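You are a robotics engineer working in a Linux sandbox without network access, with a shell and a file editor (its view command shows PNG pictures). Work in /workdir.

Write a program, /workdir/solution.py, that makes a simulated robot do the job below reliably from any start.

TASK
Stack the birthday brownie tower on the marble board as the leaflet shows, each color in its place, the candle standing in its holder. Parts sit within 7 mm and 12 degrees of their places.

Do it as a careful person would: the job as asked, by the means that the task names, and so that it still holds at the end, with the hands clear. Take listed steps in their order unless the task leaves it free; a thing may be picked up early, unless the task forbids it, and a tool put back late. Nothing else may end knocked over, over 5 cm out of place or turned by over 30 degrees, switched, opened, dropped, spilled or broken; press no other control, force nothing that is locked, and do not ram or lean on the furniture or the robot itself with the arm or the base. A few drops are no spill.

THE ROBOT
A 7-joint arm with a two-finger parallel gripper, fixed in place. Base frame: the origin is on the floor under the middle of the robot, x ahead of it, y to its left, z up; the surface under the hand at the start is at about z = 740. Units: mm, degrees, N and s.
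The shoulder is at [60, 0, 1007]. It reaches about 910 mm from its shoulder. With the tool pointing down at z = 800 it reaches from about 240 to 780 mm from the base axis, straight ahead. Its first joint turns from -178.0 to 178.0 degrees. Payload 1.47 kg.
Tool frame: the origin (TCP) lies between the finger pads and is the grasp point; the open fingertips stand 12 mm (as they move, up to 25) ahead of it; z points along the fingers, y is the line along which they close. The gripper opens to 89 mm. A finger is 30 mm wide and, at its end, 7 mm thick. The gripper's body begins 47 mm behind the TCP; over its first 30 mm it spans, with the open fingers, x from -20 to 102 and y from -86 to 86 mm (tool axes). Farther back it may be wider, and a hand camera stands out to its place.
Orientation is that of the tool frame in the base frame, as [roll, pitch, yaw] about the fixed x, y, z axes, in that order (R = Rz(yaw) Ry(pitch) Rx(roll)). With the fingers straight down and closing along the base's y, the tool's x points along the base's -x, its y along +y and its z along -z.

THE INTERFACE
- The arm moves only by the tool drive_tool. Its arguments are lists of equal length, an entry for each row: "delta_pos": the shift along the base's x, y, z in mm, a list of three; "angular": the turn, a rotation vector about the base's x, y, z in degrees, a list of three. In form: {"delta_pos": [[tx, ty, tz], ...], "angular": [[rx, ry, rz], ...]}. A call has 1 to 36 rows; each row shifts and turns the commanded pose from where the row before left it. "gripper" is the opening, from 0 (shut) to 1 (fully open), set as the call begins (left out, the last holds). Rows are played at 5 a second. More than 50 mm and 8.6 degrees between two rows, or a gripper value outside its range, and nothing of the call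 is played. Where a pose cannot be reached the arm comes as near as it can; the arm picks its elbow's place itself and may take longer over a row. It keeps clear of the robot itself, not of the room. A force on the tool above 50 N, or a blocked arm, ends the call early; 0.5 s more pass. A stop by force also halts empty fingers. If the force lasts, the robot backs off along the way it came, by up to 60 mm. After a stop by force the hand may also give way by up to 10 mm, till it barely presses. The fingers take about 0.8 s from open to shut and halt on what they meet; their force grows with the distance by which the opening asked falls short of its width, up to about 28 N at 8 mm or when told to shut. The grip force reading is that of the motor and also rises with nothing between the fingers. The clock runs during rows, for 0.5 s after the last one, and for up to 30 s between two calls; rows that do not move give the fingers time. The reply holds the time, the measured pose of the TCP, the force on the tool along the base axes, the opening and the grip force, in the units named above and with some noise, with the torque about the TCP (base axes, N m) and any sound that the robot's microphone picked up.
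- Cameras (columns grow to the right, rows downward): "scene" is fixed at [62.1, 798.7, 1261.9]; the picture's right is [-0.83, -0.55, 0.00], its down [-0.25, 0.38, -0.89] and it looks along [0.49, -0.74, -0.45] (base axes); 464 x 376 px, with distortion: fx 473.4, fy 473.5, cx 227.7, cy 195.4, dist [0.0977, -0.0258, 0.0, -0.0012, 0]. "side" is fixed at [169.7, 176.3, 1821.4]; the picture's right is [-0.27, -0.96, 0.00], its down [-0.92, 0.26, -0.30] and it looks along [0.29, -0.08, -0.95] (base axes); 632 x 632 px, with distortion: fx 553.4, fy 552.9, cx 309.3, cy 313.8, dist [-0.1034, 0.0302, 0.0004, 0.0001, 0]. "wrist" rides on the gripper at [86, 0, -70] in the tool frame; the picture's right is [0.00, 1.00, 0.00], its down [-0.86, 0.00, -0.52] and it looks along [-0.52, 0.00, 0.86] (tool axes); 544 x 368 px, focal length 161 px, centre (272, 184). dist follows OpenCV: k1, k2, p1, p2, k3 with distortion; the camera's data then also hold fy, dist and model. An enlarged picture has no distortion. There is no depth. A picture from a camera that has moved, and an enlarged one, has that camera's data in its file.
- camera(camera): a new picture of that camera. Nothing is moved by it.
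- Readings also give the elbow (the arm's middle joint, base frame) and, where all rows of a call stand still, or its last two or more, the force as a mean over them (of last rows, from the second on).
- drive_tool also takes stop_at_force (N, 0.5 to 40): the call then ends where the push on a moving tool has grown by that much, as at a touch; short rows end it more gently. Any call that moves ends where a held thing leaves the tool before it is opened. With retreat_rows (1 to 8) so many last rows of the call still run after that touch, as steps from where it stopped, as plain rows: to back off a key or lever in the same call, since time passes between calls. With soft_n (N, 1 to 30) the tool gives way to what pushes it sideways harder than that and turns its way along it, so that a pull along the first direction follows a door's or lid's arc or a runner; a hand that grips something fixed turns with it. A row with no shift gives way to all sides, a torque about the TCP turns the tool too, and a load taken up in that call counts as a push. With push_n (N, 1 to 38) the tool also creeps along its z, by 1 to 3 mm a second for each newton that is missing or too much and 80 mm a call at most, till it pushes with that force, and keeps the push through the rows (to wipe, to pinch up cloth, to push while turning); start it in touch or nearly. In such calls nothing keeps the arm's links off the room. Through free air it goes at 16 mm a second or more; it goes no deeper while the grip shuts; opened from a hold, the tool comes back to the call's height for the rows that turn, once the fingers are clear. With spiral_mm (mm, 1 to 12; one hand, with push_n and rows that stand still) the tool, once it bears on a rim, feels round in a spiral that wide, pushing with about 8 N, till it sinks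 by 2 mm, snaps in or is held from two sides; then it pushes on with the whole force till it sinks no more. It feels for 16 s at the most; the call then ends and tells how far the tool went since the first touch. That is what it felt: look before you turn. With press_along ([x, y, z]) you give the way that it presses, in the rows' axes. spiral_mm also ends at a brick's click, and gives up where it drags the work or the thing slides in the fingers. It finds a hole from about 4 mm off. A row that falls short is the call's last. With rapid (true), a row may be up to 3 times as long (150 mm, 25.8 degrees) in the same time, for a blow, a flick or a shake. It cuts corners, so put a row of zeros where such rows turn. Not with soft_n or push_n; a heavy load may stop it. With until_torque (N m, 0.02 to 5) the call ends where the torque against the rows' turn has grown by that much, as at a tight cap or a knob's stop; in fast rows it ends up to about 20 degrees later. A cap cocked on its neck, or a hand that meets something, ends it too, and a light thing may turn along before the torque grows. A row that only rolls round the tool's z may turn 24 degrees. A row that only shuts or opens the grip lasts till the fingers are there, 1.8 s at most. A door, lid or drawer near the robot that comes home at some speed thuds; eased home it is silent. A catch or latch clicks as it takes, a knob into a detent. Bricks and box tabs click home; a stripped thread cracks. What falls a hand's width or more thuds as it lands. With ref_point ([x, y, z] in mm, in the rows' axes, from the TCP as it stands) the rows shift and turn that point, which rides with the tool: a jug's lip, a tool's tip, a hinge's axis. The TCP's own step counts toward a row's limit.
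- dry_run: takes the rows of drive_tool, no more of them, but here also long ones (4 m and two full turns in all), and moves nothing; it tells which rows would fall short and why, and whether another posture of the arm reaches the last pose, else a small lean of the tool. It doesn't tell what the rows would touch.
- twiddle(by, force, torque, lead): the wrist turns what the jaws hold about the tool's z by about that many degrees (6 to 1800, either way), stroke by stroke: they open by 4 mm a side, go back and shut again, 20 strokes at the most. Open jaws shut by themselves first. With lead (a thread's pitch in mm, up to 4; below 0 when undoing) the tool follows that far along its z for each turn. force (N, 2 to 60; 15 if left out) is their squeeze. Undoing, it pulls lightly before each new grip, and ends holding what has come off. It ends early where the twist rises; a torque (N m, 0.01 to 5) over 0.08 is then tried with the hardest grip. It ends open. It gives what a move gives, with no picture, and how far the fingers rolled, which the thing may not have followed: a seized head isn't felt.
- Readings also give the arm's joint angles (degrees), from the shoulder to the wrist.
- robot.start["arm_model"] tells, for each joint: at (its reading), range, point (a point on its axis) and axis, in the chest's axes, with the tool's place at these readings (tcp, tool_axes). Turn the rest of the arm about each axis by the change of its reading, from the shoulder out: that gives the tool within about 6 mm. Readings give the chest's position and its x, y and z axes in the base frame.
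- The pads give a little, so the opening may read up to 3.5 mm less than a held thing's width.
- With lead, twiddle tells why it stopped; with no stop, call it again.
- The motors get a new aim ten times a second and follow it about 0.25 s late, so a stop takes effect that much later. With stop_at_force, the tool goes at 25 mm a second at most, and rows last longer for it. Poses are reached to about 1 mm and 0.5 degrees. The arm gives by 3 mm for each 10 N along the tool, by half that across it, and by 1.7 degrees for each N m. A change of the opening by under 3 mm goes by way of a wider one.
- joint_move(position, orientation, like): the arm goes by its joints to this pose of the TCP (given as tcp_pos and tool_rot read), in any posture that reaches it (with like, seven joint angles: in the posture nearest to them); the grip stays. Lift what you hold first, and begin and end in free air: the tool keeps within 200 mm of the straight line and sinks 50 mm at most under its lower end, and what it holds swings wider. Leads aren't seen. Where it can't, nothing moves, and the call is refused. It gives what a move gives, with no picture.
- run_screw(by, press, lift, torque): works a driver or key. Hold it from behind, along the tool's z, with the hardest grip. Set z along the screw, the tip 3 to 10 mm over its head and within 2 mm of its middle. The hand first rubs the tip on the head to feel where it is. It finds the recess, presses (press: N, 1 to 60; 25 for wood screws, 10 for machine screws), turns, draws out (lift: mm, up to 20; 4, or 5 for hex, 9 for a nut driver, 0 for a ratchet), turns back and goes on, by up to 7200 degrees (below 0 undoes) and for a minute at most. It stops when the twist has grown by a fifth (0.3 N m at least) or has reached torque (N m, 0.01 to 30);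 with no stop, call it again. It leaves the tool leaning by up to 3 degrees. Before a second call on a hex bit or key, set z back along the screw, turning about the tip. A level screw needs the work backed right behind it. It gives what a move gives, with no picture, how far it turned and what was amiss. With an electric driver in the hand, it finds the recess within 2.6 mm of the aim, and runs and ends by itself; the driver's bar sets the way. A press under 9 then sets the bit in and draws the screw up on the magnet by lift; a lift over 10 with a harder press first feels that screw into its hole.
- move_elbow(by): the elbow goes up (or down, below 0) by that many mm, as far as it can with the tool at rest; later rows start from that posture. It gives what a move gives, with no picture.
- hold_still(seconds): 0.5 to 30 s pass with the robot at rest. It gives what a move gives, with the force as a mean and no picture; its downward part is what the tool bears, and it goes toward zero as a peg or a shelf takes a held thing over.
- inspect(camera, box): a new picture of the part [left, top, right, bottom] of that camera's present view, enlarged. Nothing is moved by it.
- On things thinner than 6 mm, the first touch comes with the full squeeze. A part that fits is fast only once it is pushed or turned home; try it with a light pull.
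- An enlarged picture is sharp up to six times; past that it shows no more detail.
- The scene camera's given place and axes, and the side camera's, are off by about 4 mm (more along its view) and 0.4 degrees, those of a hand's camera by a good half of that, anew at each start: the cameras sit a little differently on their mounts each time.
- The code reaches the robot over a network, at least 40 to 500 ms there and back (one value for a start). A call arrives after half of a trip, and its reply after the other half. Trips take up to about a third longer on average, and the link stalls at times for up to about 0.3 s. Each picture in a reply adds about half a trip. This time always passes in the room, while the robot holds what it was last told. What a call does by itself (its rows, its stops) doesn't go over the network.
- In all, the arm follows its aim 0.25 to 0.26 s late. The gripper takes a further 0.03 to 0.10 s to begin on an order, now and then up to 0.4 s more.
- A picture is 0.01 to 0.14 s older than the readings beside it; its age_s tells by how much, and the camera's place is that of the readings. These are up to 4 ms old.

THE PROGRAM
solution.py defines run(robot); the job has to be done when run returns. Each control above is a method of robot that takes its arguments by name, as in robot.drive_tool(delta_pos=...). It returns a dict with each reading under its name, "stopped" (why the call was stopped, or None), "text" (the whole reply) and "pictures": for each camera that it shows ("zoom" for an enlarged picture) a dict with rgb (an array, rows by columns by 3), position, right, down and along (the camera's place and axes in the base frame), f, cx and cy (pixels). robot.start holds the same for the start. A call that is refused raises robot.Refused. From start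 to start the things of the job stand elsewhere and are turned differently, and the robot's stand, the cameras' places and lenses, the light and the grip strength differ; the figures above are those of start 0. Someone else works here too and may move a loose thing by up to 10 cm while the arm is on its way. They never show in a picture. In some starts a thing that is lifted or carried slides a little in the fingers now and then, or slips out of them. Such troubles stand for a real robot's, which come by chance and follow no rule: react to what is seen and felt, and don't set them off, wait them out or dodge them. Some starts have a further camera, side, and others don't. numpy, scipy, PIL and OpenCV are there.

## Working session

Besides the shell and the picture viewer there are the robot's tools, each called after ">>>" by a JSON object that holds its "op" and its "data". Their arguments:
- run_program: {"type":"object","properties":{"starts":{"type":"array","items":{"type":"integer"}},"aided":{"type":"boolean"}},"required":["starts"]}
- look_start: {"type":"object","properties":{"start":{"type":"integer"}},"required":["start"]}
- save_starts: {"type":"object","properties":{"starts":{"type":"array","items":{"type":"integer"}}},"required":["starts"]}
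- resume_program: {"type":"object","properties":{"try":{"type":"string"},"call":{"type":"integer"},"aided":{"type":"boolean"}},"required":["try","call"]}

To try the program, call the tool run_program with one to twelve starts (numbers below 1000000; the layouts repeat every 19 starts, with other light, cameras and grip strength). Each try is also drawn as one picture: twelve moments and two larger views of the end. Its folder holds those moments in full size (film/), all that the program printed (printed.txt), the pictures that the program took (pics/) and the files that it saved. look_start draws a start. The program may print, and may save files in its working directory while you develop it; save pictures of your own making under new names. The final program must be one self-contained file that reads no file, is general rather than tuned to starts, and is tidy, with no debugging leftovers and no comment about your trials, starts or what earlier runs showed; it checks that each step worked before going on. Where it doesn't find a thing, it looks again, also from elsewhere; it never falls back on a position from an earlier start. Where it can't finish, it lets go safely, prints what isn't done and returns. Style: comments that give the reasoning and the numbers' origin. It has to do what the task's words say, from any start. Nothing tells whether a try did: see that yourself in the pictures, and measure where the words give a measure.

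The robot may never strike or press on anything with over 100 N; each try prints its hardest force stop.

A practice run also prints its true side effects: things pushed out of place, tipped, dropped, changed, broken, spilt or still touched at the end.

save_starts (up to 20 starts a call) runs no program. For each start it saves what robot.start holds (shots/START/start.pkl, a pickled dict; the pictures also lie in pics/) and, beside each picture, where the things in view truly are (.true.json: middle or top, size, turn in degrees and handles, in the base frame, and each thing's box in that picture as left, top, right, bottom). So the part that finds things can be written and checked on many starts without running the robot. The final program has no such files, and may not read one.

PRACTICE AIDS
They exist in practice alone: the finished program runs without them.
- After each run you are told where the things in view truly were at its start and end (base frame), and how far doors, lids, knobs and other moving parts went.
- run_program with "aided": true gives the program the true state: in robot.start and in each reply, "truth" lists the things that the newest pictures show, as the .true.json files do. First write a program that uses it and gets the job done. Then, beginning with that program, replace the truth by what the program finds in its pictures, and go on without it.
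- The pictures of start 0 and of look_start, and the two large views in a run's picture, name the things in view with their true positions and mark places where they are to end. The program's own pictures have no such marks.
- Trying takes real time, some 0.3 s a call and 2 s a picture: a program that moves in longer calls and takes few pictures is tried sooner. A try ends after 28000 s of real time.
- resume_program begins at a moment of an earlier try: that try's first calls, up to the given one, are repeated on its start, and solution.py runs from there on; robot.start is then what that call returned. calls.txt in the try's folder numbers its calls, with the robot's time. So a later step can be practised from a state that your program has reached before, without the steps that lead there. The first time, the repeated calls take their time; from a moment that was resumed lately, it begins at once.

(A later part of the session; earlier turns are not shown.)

```bash
cd /workdir && cat src/b_sight.py
```

```text
# ---------------------------------------------------------------- sight

# Colours, taken relative to the board's white paper so that light and colour cast drop out:
# u = log(red / green), v = log(green / blue), light = log(red). Each limit lies midway
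# between the colours it parts (table u -0.17, v -0.14; parchment 0.05, 0.15; fudge 0.11 to
# 0.36, up to 0.2; blondie and wood 0.2, 0.4; red 0.5 and more, 0; pink 0.6, -0.3; candle
# -0.4 and less in both). A pixel has the colour where all the margins are above zero.
COLOURS = {
    "brown": lambda u, v, light: (u - 0.08, 0.47 - u, v + 0.12, (-0.5 - light) / 4,
                                  0.6 * u + 0.035 - v + 0.1 * np.clip(-1.3 - light, 0, 2)),
    "yellow": lambda u, v, light: (u - 0.09, 0.5 - u, v - 0.23, v - 0.6 * u - 0.1),
    "red": lambda u, v, light: (u - 0.45, v + 0.17),
    "white": lambda u, v, light: (u + v + 0.15, 0.1 - u, 0.085 - v, (light + 1.1) / 4),
    "pink": lambda u, v, light: (u - 0.22, -0.1 - v),
    "blue": lambda u, v, light: ((-0.55 - u - v) / 2,),
    "table": lambda u, v, light: (-0.15 - u - v, u + v + 0.6),
    "dark": lambda u, v, light: ((-1.3 - light) / 8,),
}
SOFTNESS = 0.04     # about the grain of u and v in dark places
BURNT = 248         # from here on a channel may be clipped: 255, less the grain

# Ways in which a fit may shift (first three) and turn a body, each with its first step.
SLIDE = [[4, 0, 0, 0, 0, 0], [0, 4, 0, 0, 0, 0]]
RISE = [[0, 0, 4, 0, 0, 0]]
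SPIN = [[0, 0, 0, 0, 0, 8]]
TIP = [[0, 0, 0, 8, 0, 0], [0, 0, 0, 0, 8, 0]]


class View:
    """A picture with its camera's place. The camera's axes are the rows right, down, along."""

    def __init__(self, picture, position, axes, white, hand=()):
        self.rgb = cv2.GaussianBlur(picture["rgb"].astype(np.float32), (0, 0), 0.8)
        self.position, self.axes = position, axes
        self.white = paper_colour(self) if white is None else white
        self.hand = [CORNERS * half @ turned.T + centre for centre, turned, half in hand]
        self.f = picture["f"]
        self.middle = np.array([picture["cx"], picture["cy"]]) - 0.5    # pixel centres are at whole numbers
        self.maps = {}

    def project(self, points):
        local = (points - self.position) @ self.axes.T
        return local[..., :2] / np.maximum(local[..., 2:], 1.0) * self.f + self.middle

    def cast(self, pixels, level):
        """Where the rays through these pixels meet a level plane."""
        rays = np.c_[(pixels - self.middle) / self.f, np.ones(len(pixels))] @ self.axes
        return self.position + rays * ((level - self.position[2]) / rays[:, 2:])

    def distance(self, point):
        return np.linalg.norm(point - self.position)

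    def scale(self, point):
        """Pixels to the mm at this point."""
        return self.f / max((point - self.position) @ self.axes[2], 20.0)

    def sample(self, image, points):
        """The image's values where these points show; 0 outside the picture."""
        pixels = self.project(points)
        return map_coordinates(image, [pixels[..., 1], pixels[..., 0]], order=1)

    def logs(self):
        """Maps of u, v and light. A burnt-out channel is brighter than it shows, so it is raised to what the
        others suggest: all that is so bright is white, yellow (u = v / 2) or pink (u = -2 v)."""
        red, green, blue = np.moveaxis(np.log((self.rgb + 4) / (self.white + 4)), 2, 0).astype(np.float32)
        burnt = self.rgb > BURNT
        np.maximum(green, blue, out=green, where=burnt[..., 1])
        v = green - blue
        np.maximum(red, green + np.maximum(v / 2, -2 * v), out=red, where=burnt[..., 0])
        return red - green, v, red

    def colour(self, name):
        """+1 where a pixel has that colour, -1 where it has not."""
        if name not in self.maps:
            self.maps[name] = np.clip(np.min(COLOURS[name](*self.logs()), axis=0) / SOFTNESS, -1, 1)
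        return self.maps[name]

    def cover(self, solids, margin=0.0):
        """Mask of the pixels that these convex solids cover, widened by a margin in mm."""
        mask = np.zeros(self.rgb.shape[:2], np.uint8)
        for points in solids:
            # What lies behind the camera is cut off, 10 mm in front of the lens.
            depth = (points - self.position) @ self.axes[2] - 10
            i, j = np.nonzero((depth[:, None] > 0) & (depth <= 0))
            cuts = points[i] + (points[j] - points[i]) * (depth[i] / (depth[i] - depth[j]))[:, None]
            points = np.vstack([points[depth > 0], cuts])
            if len(points):
                hull = cv2.convexHull(np.rint(self.project(points)).astype(np.int32))
                cv2.fillConvexPoly(mask, hull, 1)
                cv2.polylines(mask, [hull], True, 1, int(np.clip(2 * margin * self.scale(points.mean(axis=0)), 1, 60)))
        return mask > 0

    def evidence(self, name, others, body=None):
        """The colour's map, cleared where it says nothing about the body: on the hand, on
        other things of that colour, and where things in front may hide it."""
        def in_front(other):
            nearer = self.distance(other.centre) < self.distance(body.centre)
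            return other.top > body.bottom + 4 and (nearer or other.bottom > body.top - 4)

        votes = self.colour(name).copy()
        fronts = [other for other in others if body is not None and in_front(other)]
        hidden = self.cover([points for other in fronts for _, points in other.parts()], 1)
        votes[hidden] = np.maximum(votes[hidden], 0)
        explained = np.zeros(votes.shape, bool)
        printed = body is None or body.kind not in PINS     # the leaflet shows all, but the pins only as specks
        for other in sorted(others, key=lambda other: (other.bottom // 12, -self.distance(other.centre))):
            for colour, points in other.parts():
                if colour == name or (printed and other.kind == "leaflet"):
                    explained |= self.cover([points], 2)
                else:
                    explained &= ~self.cover([points])
        votes[explained & (votes > 0)] = 0
        votes[self.cover(self.hand, 0.3)] = 0
        return votes


class Window:
    """The part of a view round one body, resampled so that every fit costs about the same."""
    SIZE = 160

    def __init__(self, view, body, others, margin):
        self.view = view
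        self.colours = sorted({colour for colour, _ in KINDS[body.kind][1]})
        pixels = view.project(body.points)
        limit = view.rgb.shape[1::-1]
        low, high = np.clip(pixels.min(axis=0), 0, limit), np.clip(pixels.max(axis=0), 0, limit)
        span = max(high - low) + 2 * margin * view.scale(body.centre)
        self.corner, self.zoom = (low + high - span) / 2, self.SIZE / span
        warp = np.c_[np.eye(2), -self.corner] * self.zoom
        self.votes = np.dstack([cv2.warpAffine(view.evidence(name, others, body), warp, (self.SIZE, self.SIZE))
                                for name in self.colours])
        self.area = max(self.paint(body).sum(), 100.0)

    def paint(self, body):
        """The body as it would show, a layer for each colour, the nearer parts on top."""
        canvas = np.zeros(self.votes.shape, np.uint8)
        parts = body.parts()
        if len(self.colours) > 1:
            parts.sort(key=lambda part: -self.view.distance(part[1].mean(axis=0)))
        for colour, points in parts:
            sixteenths = (self.view.project(points) - self.corner) * self.zoom * 16
            cv2.fillConvexPoly(canvas, cv2.convexHull(sixteenths.astype(np.int32)),
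                               [255 * (name == colour) for name in self.colours], cv2.LINE_AA, 4)
        return canvas * np.float32(1 / 255)

    def score(self, body):
        return np.vdot(self.paint(body), self.votes) / self.area

    def tally(self, body):
        """Areas: coloured inside the outline, in sight inside it, coloured just outside it."""
        inside = self.paint(body)
        reach = 2 * int(max(2, 6 * self.view.scale(body.centre) * self.zoom)) + 1
        whole = inside.sum(axis=2)
        ring = (cv2.dilate(whole, np.ones((reach, reach))) - whole)[..., None]
        coloured = np.maximum(self.votes, 0)
        return np.sum([inside * coloured, inside * abs(self.votes), ring * coloured], axis=(1, 2, 3)) / self.area


def fit(guesses, views, others, freedoms, margin=15, stiffness=0.001):
    """Moves a body, from the most promising of these guesses, till its outline best covers its colour
    in all the views. It searches about the margin (mm); the stiffness keeps it where the views can't tell."""
    windows = [Window(view, guesses[0], others, margin) for view in views]
    freedoms = np.array(freedoms, float)

    def settle(guess, size, fineness):
        def placed(steps):
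            return guess.moved(*np.split(steps @ freedoms, 2))

        def cost(steps):
            body = placed(steps)
            return stiffness * steps @ steps - np.mean([window.score(body) for window in windows])

        steps = np.zeros(len(freedoms))
        for spread in size:     # a fresh simplex gets the search out of a narrow valley
            simplex = steps + spread * np.vstack([np.zeros_like(steps), np.eye(len(steps))])
            best = minimize(cost, steps, method="Nelder-Mead",
                            options={"initial_simplex": simplex, "xatol": fineness, "fatol": 1.0})
            steps = best.x
        return best.fun, placed(steps)

    if len(guesses) > 1:
        guesses = [min((settle(guess, [1.5], 0.15) for guess in guesses), key=lambda outcome: outcome[0])[1]]
    body = settle(guesses[0], [1.0, -0.4], 0.02)[1]
    coloured, in_sight, spilt = np.transpose([window.tally(body) for window in windows])
    body.match, body.seen = coloured.sum() / (in_sight.sum() + spilt.sum() + 1e-6), in_sight.max()
    return body


def crust_side(square, views, others):
    """Above 0 if the crust is on the square's own upper face, below 0 if it is on the opposite
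    one. The darkest third of a crust is a net of cracks, in pieces of 20 mm and more across;
    that of any other face is specks, in clumps of less than 15 mm."""
    steps = np.arange(-17, 17.1, 0.5)
    votes = []
    for view, side in itertools.product(views, (1, -1)):
        middle = square.along(side * HIGH / 2)
        face = middle + steps[:, None, None] * square.axes[:, 0] + steps[:, None] * square.axes[:, 1]
        frontal = side * square.axes[:, 2] @ (view.position - middle) > 0.55 * view.distance(middle)
        if frontal and view.sample(view.evidence(square.parts()[0][0], others, square), face).mean() > 0.5:
            dark = cv2.morphologyEx(view.sample(view.logs()[2], face), cv2.MORPH_BLACKHAT, np.ones((9, 9)))
            pieces = cv2.connectedComponentsWithStats(np.uint8(dark >= np.percentile(dark, 70)))[2]
            *_, width, height, area = pieces[1:].T
            votes.append(side * (np.average(np.hypot(width, height) / 2, weights=area) - 17.5))
    return np.mean(votes or [0])


def wick_side(candle, views):
    """Above 0 if the wick is at the candle's own upper end. That end tapers over about 2.5 mm against
    1 mm at the foot, and beyond it the wick stands out from what lies 1.5 mm to either side."""
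    step = 0.25
    levels, offsets = np.arange(20, 35.5, step), np.arange(-3.5, 3.6, step)
    vote = 0.0
    for view, side in itertools.product(views, (1, -1)):
        across = np.cross(candle.axes[:, 2], candle.centre - view.position)
        end = candle.along(side * levels[:, None])[:, None] + offsets[:, None] * across / np.linalg.norm(across)
        width = (view.sample(view.colour("blue"), end) > 0).mean(axis=1)
        light = view.sample(view.logs()[2], end[levels > 31.5]).mean(axis=0)
        ridge = abs(light[6:-6] - (light[:-12] + light[12:]) / 2)[2:-2].max()
        vote += side * (step * np.sum((width > 0.25) & (width < 0.75)) + 3 * ridge)
    return vote


def level_grid(xs, ys, level):
    """An array of points in a level plane, by x and y."""
    return np.stack(np.meshgrid(xs, ys, float(level), indexing="ij"), -1)[:, :, 0]


def peaks(views, colours, others, size, levels):
    """Yields the places where all views show a patch of these colours, best first."""
    cell = 3.0
    grid = level_grid(np.arange(330, 1000, cell), np.arange(-620, 620, cell), 0)    # as far as the arm reaches
    votes = [np.max([view.evidence(name, others) for name in colours], axis=0).clip(0) for view in views]
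    width = int(size / cell) | 1
    layers = []
    for level in levels:
        total = sum(cv2.remap(vote, view.project(grid + Z * level).astype(np.float32), None, cv2.INTER_LINEAR)
                    for view, vote in zip(views, votes))
        # Rays through like things in a row also meet in the air, so the lower place counts more.
        layers.append(cv2.blur(total / len(views), (width, width)) * (1 - 0.001 * (level - levels[0])))
    layers = np.array(layers)
    while layers.max() > 0.5 / len(views):
        k, i, j = np.unravel_index(layers.argmax(), layers.shape)
        yield grid[i, j] + Z * levels[k]
        layers[:, np.linalg.norm(grid - grid[i, j], axis=2) < 30] = -1


def find_board(views, table):
    """The board is the white square frame, 210 mm across, with no white just outside it. All the views
    vote on where it is, since glare can turn the table white in one; the first gives its exact place."""
    cell = 4.0
    grid = level_grid(np.arange(250, 1000, cell), np.arange(-450, 450, cell), table + 18)
    white = sum(view.sample(view.colour("white"), grid) for view in views)
    offsets = (np.moveaxis(np.indices((81, 81)), 0, 2) - 40) * cell
    outcomes = []
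    for yaw in range(-45, 45, 5):
        ring = abs(offsets @ turn(Z * yaw)[:2, :2]).max(axis=2)
        frame, outside = (ring > 82) & (ring < 102), (ring > 108) & (ring < 118)
        score = cv2.filter2D(white, -1, frame / frame.sum() - outside / outside.sum(), borderType=cv2.BORDER_CONSTANT)
        outcomes.append((score.max(), yaw, score.argmax()))
    _, yaw, index = max(outcomes)
    return fit([Body("board", grid.reshape(-1, 3)[index] - Z * 9, turn(Z * yaw))], views[:1], [], SLIDE + SPIN)


def grid_marks():
    """Points on the gold outlines and the directions across them, in the board's frame."""
    cells, sides = (-PITCH, 0, PITCH), (-CELL / 2, CELL / 2)
    marks = np.array([(a + side, b + step, 9)
                      for a, b, side, step in itertools.product(cells, cells, sides, range(-16, 17, 8))])
    return np.vstack([marks, marks[:, [1, 0, 2]]]), np.repeat([X, Y], len(marks), axis=0)


def find_marks(view, board):
    """Finds the gold outlines near where the board should have them: (which marks, pixels)."""
    marks, across = grid_marks()
    offsets = np.arange(-16, 16.01, 0.25)
    lines = marks[:, None] + across[:, None] * offsets[:, None]
    gold = view.logs()[1]
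    gold[view.cover(view.hand, 3)] = np.nan
    profile = np.mean([view.sample(gold, (lines + np.cross(across, Z)[:, None] * step) @ board.axes.T + board.centre)
                       for step in (-3, -1.5, 0, 1.5, 3)], axis=0)
    # A line is yellower than the paper 2 mm to either side of it.
    ridge = np.nan_to_num(profile - np.maximum(np.roll(profile, 8, 1), np.roll(profile, -8, 1))).clip(0)
    ridge[:, abs(offsets) > 14] = 0
    # Lines are only 10 mm apart, so all of one direction first vote on a common shift.
    for group in (across[:, 0] == 1, across[:, 1] == 1):
        common = offsets[np.convolve(ridge[group].sum(axis=0), np.hanning(13), "same").argmax()]
        ridge[group] *= abs(offsets - common) < 4
    found = ridge.max(axis=1) > max(0.012, 0.2 * np.percentile(ridge.max(axis=1), 80))
    weights = (ridge - 0.3 * ridge.max(axis=1, keepdims=True)).clip(0)[found]
    spots = marks[found] + across[found] * (weights @ offsets / weights.sum(axis=1))[:, None]
    return found, view.project(spots @ board.axes.T + board.centre)


def paper_colour(view, board=None):
    """The colour of the paper on the empty board, which stands for white. Till the board is found, or
    if it is burnt out, the table tells it: the paper is 2.12, 1.79 and 1.54 times as bright in red,
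    green and blue, and the table makes up more than the bluest quarter of a wide view."""
    if board:
        spots = level_grid(np.arange(-70, 71, 7), np.arange(-70, 71, 7), 9) @ board.axes.T + board.centre
        paper = np.array([np.median(view.sample(view.rgb[..., k], spots)) for k in range(3)])
        if paper.max() < BURNT:
            return paper
    pixels = view.rgb[view.rgb.max(axis=2) < BURNT]
    blueness = pixels[:, 2] - pixels[:, 0]
    return np.median(pixels[blueness >= np.percentile(blueness, 75)], axis=0) * [2.12, 1.79, 1.54]
```

```bash
cd /workdir && cat src/c_arm.py && sed -n 1,330p src/d_job.py
```

```text
# ---------------------------------------------------------------- the arm

class Arm:
    """Moves the hand through poses and takes its pictures."""
    OPEN = 89.0
    HOME = np.array([430.0, 0.0, 1020.0, 0.0, 0.0])

    def __init__(self, robot):
        self.robot, self.state = robot, robot.start
        picture = robot.start["pictures"]["wrist"]
        # The wrist camera in the tool's frame; calibrating corrects both.
        self.lens = self.axes.T @ (picture["position"] - self.position)
        self.sight = Rotation.from_matrix(self.camera_axes(picture) @ self.axes).as_matrix()
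        self.white = {}
        self.aim, self.aim_axes = np.r_[self.position, 0, 0], self.axes     # the commanded pose, from which rows count

    @staticmethod
    def camera_axes(picture):
        return np.array([picture["right"], picture["down"], picture["along"]])

    @property
    def position(self):
        return np.array(self.state["tcp_pos"], float)

    @property
    def axes(self):
        return Rotation.from_euler("xyz", self.state["tool_rot"], degrees=True).as_matrix()

    @property
    def width(self):
        return self.state["gripper_width"]

    @property
    def wound(self):
        """Where two joints turn about nearly the same line, 1 and 3 or 5 and 7, they creep in
        opposite ways, till one of them is at its end."""
        angles = self.state["joint angles"]
        return abs(angles[2]) > 60 or abs(angles[4]) > 90

    @staticmethod
    def stretched(pose):
        """Whether the wrist, 250 mm behind the TCP, is in the last 10 mm of its reach from the
        shoulder, where the joints may not follow a small step."""
        return np.linalg.norm(pose[:3] - attitude(*pose[3:])[:, 2] * 250 - [60, 0, 1007]) > 717

    def unfold(self):
        """Goes home, to the posture with the elbow up and joints 1, 3, 5 and 7 in the middle."""
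        self.state = self.robot.joint_move(position=self.HOME[:3].tolist(), orientation=[180, 0, 0],
                                           like=[0, -20, 0, 130, 0, 70, 0])
        self.aim, self.aim_axes = self.HOME.copy(), attitude(0, 0)

    def waypoints(self, targets, step, swing):
        poses = [self.aim]
        for target, length in zip(targets, np.broadcast_to(step, len(targets))):
            change = target - poses[-1]
            count = int(np.ceil(max(np.linalg.norm(change[:3]) / length, np.linalg.norm(change[3:]) / swing, 1)))
            poses += list(poses[-1] + change * np.arange(1, count + 1)[:, None] / count)
        return poses[1:]

    def rows(self, poses):
        axes = [self.aim_axes] + [attitude(*pose[3:]) for pose in poses]
        turns = Rotation.from_matrix([after @ before.T for before, after in zip(axes, axes[1:])])
        return {"delta_pos": np.diff([self.aim] + poses, axis=0)[:, :3].tolist(),
                "angular": turns.as_rotvec(degrees=True).tolist()}

    def can_reach(self, targets):
        return not self.robot.dry_run(**self.rows(self.waypoints(targets, 150, 30)[:36])).get("would fall short")

    def move(self, *targets, step=45, rest=2, opening=None, feel=None):
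        """Goes through these poses in straight lines; step is the mm a row, for all or for each (a row
        may have 50 mm and 8.6 degrees). With feel (N) it stops at a touch and then returns True."""
        poses = self.waypoints(targets, step, 8)
        poses += [(poses or [self.aim])[-1]] * rest     # the arm follows late and needs these rows to settle
        options = {} if opening is None else {"gripper": opening / self.OPEN}
        if feel:
            options["stop_at_force"] = feel
        for first in range(0, len(poses), 36):
            batch = poses[first:first + 36]
            self.state = self.robot.drive_tool(**self.rows(batch), **options)
            self.aim, self.aim_axes = batch[-1].copy(), attitude(*batch[-1][3:])
            stopped = self.state["stopped"]
            if stopped:
                touched = feel and "as was asked" in stopped
                self.take_aim(batch[0][3], keep_line=touched)
                if touched:
                    return True
                raise Mishap(stopped)
        # After a fast move the arm stays up to 4 mm from its aim; a slow one brings it within 1 mm.
        if np.linalg.norm(self.position - self.aim[:3]) > 10 or "out of reach" in self.state["text"]:
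            self.take_aim(self.aim[3])
            raise Mishap("the arm fell short of its goal")
        return False

    def take_aim(self, yaw, keep_line=False):
        """After a stop the commanded pose is known only from the readings."""
        if keep_line:
            self.aim[2] = self.position[2]
            return
        self.state = self.robot.hold_still(seconds=0.5)
        self.aim_axes = self.axes
        yaw += wrap(bearing(self.axes[:, 1]) + 90 - yaw)
        fingers = self.axes[:, 2]
        self.aim = np.r_[self.position, yaw, np.degrees(np.arctan2(fingers @ heading(yaw), -fingers[2]))]

    def grip(self, opening):
        self.move(rest=1, opening=opening)

    def look(self, point=None, radius=None, camera="wrist"):
        """A new view, enlarged to show about this radius (mm) round the point."""
        def view_of(picture):
            if camera == "wrist":
                place = self.position + self.axes @ self.lens, self.sight @ self.axes.T
            else:
                place = picture["position"], self.camera_axes(picture)
            return View(picture, *place, self.white.get(camera), hand_boxes(self.position, self.axes, self.width)[0])

        if point is None:
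            return view_of(self.robot.camera(camera=camera)["pictures"][camera])
        whole = view_of(self.robot.start["pictures"][camera])
        size = np.array(whole.rgb.shape[1::-1])
        half = size / 2 * np.clip(radius * whole.scale(point) / (size[1] / 2), 1 / 6, 1)    # sharp up to six times
        middle = np.clip(whole.project(point), half, size - half)
        box = [int(round(edge)) for edge in (*(middle - half), *(middle + half))]
        return view_of(self.robot.inspect(camera=camera, box=box)["pictures"]["zoom"])

    def facing(self, point, yaw, tilt, distance, ahead=8):
        """The pose that has the point at this distance from the camera, so many degrees
        above the picture's middle, where the fingers don't hide it."""
        ray = self.sight[2] * np.cos(np.radians(ahead)) - self.sight[1] * np.sin(np.radians(ahead))
        return np.r_[point - attitude(yaw, tilt) @ (self.lens + ray * distance), yaw, tilt]


# ---------------------------------------------------------------- the job

# A way to take or set down a thing: the pose, the pose to come down from, the fingers' opening.
Option = collections.namedtuple("Option", "cost pose above opening body")


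class Job:
    """The model of the table, and the steps that change it."""
    DEEP = 14.0                 # the fingers reach halfway down a square, for a firm hold,
    SHALLOW = 6.5               # or, in a narrow gap, use only their thin last 7.5 mm
    PATIENCE = 12               # so many mishaps, and it gives up
    CEILING = 1130.0            # at this height the hand clears everything, the leaflet too
    TILTS = (-30, 40)           # beyond these, the camera or the wrist comes too near the table

    def __init__(self, robot):
        self.arm = Arm(robot)
        self.table = 740.0      # as the robot's description gives it, till it is measured
        self.board = None
        self.things = []        # all that has been found, but for the load
        self.load = None        # what the hand holds, in the tool's frame
        self.bare = []          # places on the bare table, where a thing can be set aside
        self.taken = None       # the option by which the load was taken
        self.failed = []        # the poses of grasps that failed
        self.trued = [0] * len(PLAN)    # how often each place's square has been set right

    def others(self, *bodies):
        return [thing for thing in self.things if thing not in bodies]

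    def all_of(self, kind):
        return [thing for thing in self.things if thing.kind == kind]

    def floor_at(self, point, body=None):
        """Level of the highest flat thing under this point."""
        flat = [thing for thing in self.others(body) if abs(thing.axes[2, 2]) > 0.98 and thing.kind != "candle"]
        return max([self.table] + [thing.top for thing in flat if thing.centre[2] < point[2]
                                   and all(abs((point - thing.centre) @ thing.axes)[:2] < thing.half[:2])])

    def on_board(self, body):
        return all(abs((body.centre - self.board.centre) @ self.board.axes)[:2] < self.board.half[:2] + 10)

    def uppermost(self, body):
        """The body, or else what has to be taken off it first."""
        for other in self.others(body):
            if (other.kind in SQUARES + PINS and other.centre[2] > body.centre[2] + 10
                    and gap([other.box], [body.moved(Z * 6).box]) < -3):
                return self.uppermost(other)
        return body

    # ------------------------------------------------------------ getting about

    def carried(self, pose=None):
        """The load in the room, with the hand at that pose or where it is now."""
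        position, axes = (self.arm.position, self.arm.axes) if pose is None else (pose[:3], attitude(*pose[3:]))
        return Body(self.load.kind, position + axes @ self.load.centre, axes @ self.load.axes)

    def clearance(self, pose, opening, aim_at=None):
        """Room round the hand and its load. With a body to take or set down, that doesn't count."""
        ours = sum(hand_boxes(pose[:3], attitude(*pose[3:]), opening), [])
        if self.load and aim_at is None:
            ours.append(self.carried(pose).box)
        # The table and all that is beneath the body count as 4 mm lower: the fingertips may go right down to them.
        table = (np.array([700, 0, self.table - 104]), np.eye(3), np.array([500, 900, 100]))
        beneath = aim_at.centre[2] if aim_at else -np.inf
        return gap(ours, [table] + [(thing.centre - Z * 4 * (thing.top < beneath), thing.axes, thing.half)
                                    for thing in self.others(aim_at)])

    def route(self, pose, opening):
        """Up, across and down, no higher than it takes to pass everything by 14 mm, which is as
        far as a load can slide in the fingers. At a pinch 4 mm will do."""
        start = self.arm.aim
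        count = int(max(apart(start, pose) / 25, abs(pose - start)[3:].max() / 10)) + 2
        for room, level in itertools.product((14, 4), np.arange(min(start[2], pose[2]), self.CEILING, 8)):
            ends = [raised(end, max(0, level - end[2])) for end in (start, pose)]
            if all(self.clearance(point, opening) > room for point in np.linspace(*ends, count)):
                return ends + [pose]
        return None

    def travel(self, pose, opening=Arm.OPEN, rest=2):
        """Goes to a pose. Empty fingers take this opening on the way."""
        way = self.route(pose, self.arm.width if self.load else opening)
        if way is None:
            raise Mishap("no clear way for the hand")
        self.arm.move(*way, opening=None if self.load else opening, rest=rest)

    def go_home(self):
        try:
            self.travel(self.arm.HOME)
        except Mishap:
            # A joint is at its end. The joint move sinks by 50 mm at most, so from this height it is safe.
            if self.arm.position[2] < self.table + 200:
                raise
        self.arm.unfold()

    def unwind(self):
        if self.arm.wound:
            self.go_home()

    def cheapest(self, options, wanted):
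        """The cheapest option that is clear and within reach. Less room than wanted (mm) and a
        stretched arm add to the cost."""
        queue = sorted((option.cost, order, False, option) for order, option in enumerate(options))
        too_far = set()
        while queue:
            cost, order, weighed, option = heapq.heappop(queue)
            stance = (id(option.body), *np.round(option.pose[3:]))
            if stance in too_far:
                continue
            if not weighed:
                room = self.clearance(option.pose, option.opening, option.body)
                if room > 0.5:
                    cost += 6 * max(0, wanted - room) + 60 * self.arm.stretched(option.above)
                    heapq.heappush(queue, (cost, order, True, option))
                continue
            way = self.route(option.above, option.opening)
            if way and self.arm.can_reach(way + [option.pose]):
                return option
            too_far.add(stance)
        return None

    # ------------------------------------------------------------ finding things

    def look(self, point, radius):
        """A view of the room from the wrist; what the load hides counts as unseen."""
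        view = self.arm.look(point, radius)
        if self.load:
            view.hand += [points for _, points in self.carried().parts()]
        return view

    def overview(self, x, y, yaw=0, radius=265):
        """A picture from 350 mm above this place; at a tilt of 31 the camera looks straight down."""
        below = np.array([x, y, self.table])
        self.unwind()
        self.travel(self.arm.facing(below, yaw, 31, 350, ahead=0))
        return self.look(below + heading(yaw) * 110, radius)

    def spot_board(self):
        """The board, and the views of wrist and scene camera that show it."""
        for x, y in ((560, 0), (520, 200), (520, -200)):
            views = [self.overview(x, y, radius=400), self.arm.look(np.array([x, y, self.table]), 400, "scene")]
            board = find_board(views, self.table)
            if board.match > 0.5:
                return board, views
        raise Mishap("the board is not to be seen")

    def follow_board(self):
        """After a move of the board: it was turned by the least that fits, and what stood on it went along."""
        board, views = self.spot_board()
        riders = [thing for thing in self.others(self.board) if thing.kind in SQUARES + PINS and self.on_board(thing)]
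        board = fit([board], views[:1], self.others(self.board, *riders), SLIDE + SPIN)
        pivot, spin = self.board.centre, Z * wrap(board.yaw - self.board.yaw, 90)
        for thing in [self.board] + riders:
            thing.become(thing.moved(board.centre + turn(spin) @ (thing.centre - pivot) - thing.centre, spin))

    def calibrate(self):
        """The wrist camera sits up to 4 mm and half a degree from its given place. Views of the
        empty board's outlines from five sides give its true place, and the board's with it."""
        arm, shots = self.arm, []
        self.board, (_, side) = self.spot_board()
        self.things = [self.board]
        for yaw, tilt in ((-80, 30), (-60, 0), (0, 10), (60, 0), (80, 30)):
            self.travel(arm.facing(self.board.along(9), yaw, tilt, 240, ahead=12))
            view = arm.look(self.board.along(9), 115)
            shots.append((view, arm.position, arm.axes, *find_marks(view, self.board)))
        marks, across = grid_marks()

        def corrected(change):
            return arm.lens + change[:3], arm.sight @ turn(change[3:6]), self.board.moved(change[6:9], Z * change[9])

        def misses(change):
            lens, sight, board = corrected(change)
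            errors = []
            for view, position, axes, found, pixels in shots:
                view.position, view.axes = position + axes @ lens, sight @ axes.T
                spots = (view.cast(pixels, board.top) - board.centre) @ board.axes
                errors.append(((spots - marks[found]) * across[found]).sum(axis=1))
            return np.concatenate(errors)

        if min(len(pixels) for *_, pixels in shots) < 60:
            raise Mishap("the board's outlines are not where the board was")
        best = least_squares(misses, np.zeros(10), loss="soft_l1", f_scale=0.2)
        if np.percentile(abs(best.fun), 85) > 0.5:
            raise Mishap("the views of the board disagree")
        arm.lens, arm.sight, board = corrected(best.x)
        self.board.become(board)
        self.table = board.bottom
        # The exposure varies, and the paper's colour is truest where it is least bright.
        arm.white = {"wrist": min((paper_colour(view, board) for view, *_ in shots), key=sum),
                     "scene": paper_colour(side, board)}

    def find_leaflet(self, views):
        """The leaflet is in the hand's way and has pictures of squares, so its place matters."""
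        lean = turn(Y * 30)
        guesses = [Body("leaflet", [self.board.centre[0] + x, y, self.table] + lean @ [80, 0, 148.5], lean)
                   for y in (100, -100, 300) for x in (160, 260)]
        return fit(guesses, views, [self.board], np.array(SLIDE + SPIN) * [6, 6, 1, 1, 1, 1], margin=250)

    def attitudes(self, kind, point, anyhow):
        """First guesses at how a thing of this kind stands there, or with anyhow, lies there."""
        if kind == "stand":
            return [Body(kind, [*point[:2], self.table + 11], turn(Z * yaw)) for yaw in range(0, 180, 30)]
        if kind in PINS:
            floor = self.floor_at(point + Z * 8)
            guesses = [Body(kind, [*point[:2], floor + (0 if kind == "holder" else 14)], floor=floor)]
            # A fallen holder rests on its flange and one end, or stands on its head.
            leans = {"holder": (55, 110, 180), "candle": (90,)}[kind]
            poses = [turn(Z * yaw) @ turn(Y * lean) for lean in leans for yaw in range(0, 360, 45)]
        else:
            guesses = [Body(kind, point, turn(Z * yaw)) for yaw in (0, 30, 60)]
            poses = [turn(Z * yaw) @ turn(Y * 90) for yaw in range(0, 360 if kind == "iced" else 180, 45)]
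            poses += [turn(Z * yaw) @ turn(Y * 180) for yaw in (0, 45) if kind == "iced"]
        return guesses + [Body(kind, point, axes) for axes in poses if anyhow]

    def search(self, kind, views, least):
        """The best fit for one more thing of this kind among the patches that nothing explains, if
        it is at least that good. Half an outline would fit many things, so it counts for less."""
        colours = {colour for colour, _ in KINDS[kind][1]}
        size = {"holder": 12, "candle": 3, "stand": 60}.get(kind, 30)
        levels = self.table + (np.arange(4, 150, 8) if kind in PINS else np.arange(16, 110, 14))
        best = None
        for point in itertools.islice(peaks(views, colours, self.things, size, levels), 8):
            if kind in PINS:
                # They are too small to judge from so high up, and nothing else has their colours.
                return Body(kind, point)
            if kind in SQUARES:
                # Height is told poorly from here, so it is taken from what lies beneath; trays are 4 mm thick.
                point[2] = max(self.floor_at(point), self.table + 4) + HIGH / 2
            for anyhow in (False, True)[:1 if kind == "stand" else 2]:
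                body = fit(self.attitudes(kind, point, anyhow), views, self.things, SLIDE + SPIN, margin=40)
                quality = body.match * min(1, body.seen / 0.8)
                # At first all lies as it was laid out. What turns up later may have tumbled.
                body.sure = kind == "stand" or (quality > 0.8 and not anyhow and not self.bare)
                if quality > 0.83:
                    return body
                if quality > least:
                    best, least = body, quality
        return best

    def find_bare(self, views):
        """The places within easy reach that have only table for 50 mm around."""
        patch = level_grid(range(-50, 51, 10), range(-50, 51, 10), 0)
        spots = level_grid(range(380, 720, 30), range(-420, 421, 30), self.table).reshape(-1, 3)
        votes = [view.evidence("table", []) for view in views]
        return [Body("fudge", spot + Z * HIGH / 2, self.board.axes) for spot in spots if np.hypot(*spot[:2]) < 720
                and np.max([view.sample(vote, spot + patch) for view, vote in zip(views, votes)], axis=0).mean() > 0.9]

    def survey(self):
        """Looks over the whole table: keeps what is still in its place and searches for the rest."""
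        views = [self.overview(*place)
                 for place in ((450, -250, -60), (560, -260), (560, 0), (560, 260), (450, 250, 60))]
        if not self.board_stays(views):
            self.follow_board()
        for leaflet in self.all_of("leaflet"):
            self.things.remove(leaflet)
        self.things.append(self.find_leaflet(views))
        # The tower's squares hide one another, so they are judged in close views only.
        for thing in self.others(self.board, *self.all_of("leaflet"), *self.built()):
            if not (thing.sure and self.refit(thing, views, noise=6)):
                self.things.remove(thing)
        # Clear finds come first, so that the wooden stand isn't taken for a blondie. Where something
        # is still missing after that, there are further views from the far side.
        for least, places in ((0.8, []), (0.4, [(680, 250), (680, -250)])):
            views += [self.overview(*place) for place in places]
            for kind in self.missing():
                body = self.search(kind, views, 0.6 if kind == "stand" else least)
                if body:
                    self.things.append(body)
            if not self.missing():
                break
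        self.bare = self.bare or self.find_bare(views)
        for thing in self.others():
            if thing.kind in SQUARES + PINS and self.on_board(thing) and not thing.sure:
                self.examine(thing)

    def missing(self):
        """The kinds of the kit's things that are neither found nor held."""
        kit = [*PINS, *(kind for kind, *_ in PLAN), "stand"]
        for thing in self.things + [self.load] * bool(self.load):
            if thing.kind in kit:
                kit.remove(thing.kind)
        return kit

    def board_stays(self, views, *before):
        """Shadows on the board shift this fit by up to 6 mm, so only twice that counts as a move."""
        board = fit([self.board], views, self.others(self.board) + list(before), SLIDE + SPIN)
        return board.seen < 0.05 or (board.match > 0.6 and apart(board.centre, self.board.centre) < 12
                                     and abs(board.yaw - self.board.yaw) < 6)

    def refit(self, body, views, noise=0.0, rise=False):
        """Whether the body is still about where it was. Its place is brought up to date, unless
        the change is no more than the noise of these views (mm)."""
        found = fit([body], views, self.others(body), SLIDE + SPIN + (RISE if rise else []))
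        if found.seen < 0.2:
            return noise > 0
        if found.match < (0.75 if body.kind in SQUARES else 0.5) or np.linalg.norm(found.centre - body.centre) > 12:
            return False
        if max(apart(found.centre, body.centre), abs(wrap(found.yaw - body.yaw)) / 2) >= noise:
            body.become(found)
        return True

    def examine(self, body):
        """Slanted close views from three sides tell how a thing lies. The camera looks back at
        a near thing, and out at a far one."""
        views = []
        poses = [self.arm.facing(body.centre, bearing(body.centre) + yaw, tilt, 190, ahead)
                 for yaw, tilt, ahead in ((-75, -15, 8), (0, 0, 8), (75, -15, 8), (-50, 20, 38), (50, 20, 38),
                                          (0, 20, 38), (-25, 30, 32), (25, 30, 32))]
        self.unwind()
        for pose in sorted(poses, key=self.arm.stretched):
            if len(views) < 3 and self.cheapest([Option(0, pose, pose, self.arm.OPEN, None)], 0):
                self.travel(pose)
                views.append(self.look(body.centre, 60))
        if len(views) < 2:
            raise Mishap(f"no close view of the {body.kind}")
        self.things.remove(body)
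        freedoms = SLIDE + RISE + TIP + SPIN
        found = fit(self.attitudes(body.kind, body.centre, False), views, self.things, freedoms, margin=25)
        # From above, a holder on its head looks much like an upright one, but its flange is off the floor.
        seated = body.kind == "holder" and abs(found.centre[2] - found.floor) < 3
        if found.match < (0.8 if seated else 0.92) or found.lean > 10:
            fallen = fit(self.attitudes(body.kind, found.centre, True), views, self.things, freedoms, margin=45)
            if fallen.match > found.match + (0.02 if found.lean < 10 else -0.02):
                found = fallen
        # A plain square has the same outline upside down, and the candle nearly so. Crust and wick
        # decide; where the crust can't be made out, it is where it was expected.
        expected = 2 * found.axes[:, 2] @ body.axes[:, 2]
        if (body.kind in PLAIN and crust_side(found, views, self.things) + expected < 0
                or body.kind == "candle" and found.lean > 30 and wick_side(found, views) < 0):
            found.axes = found.axes * [1, -1, -1]
        if found.lean < 6:
            # So small a lean is within the fit's error: the thing stands upright.
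```

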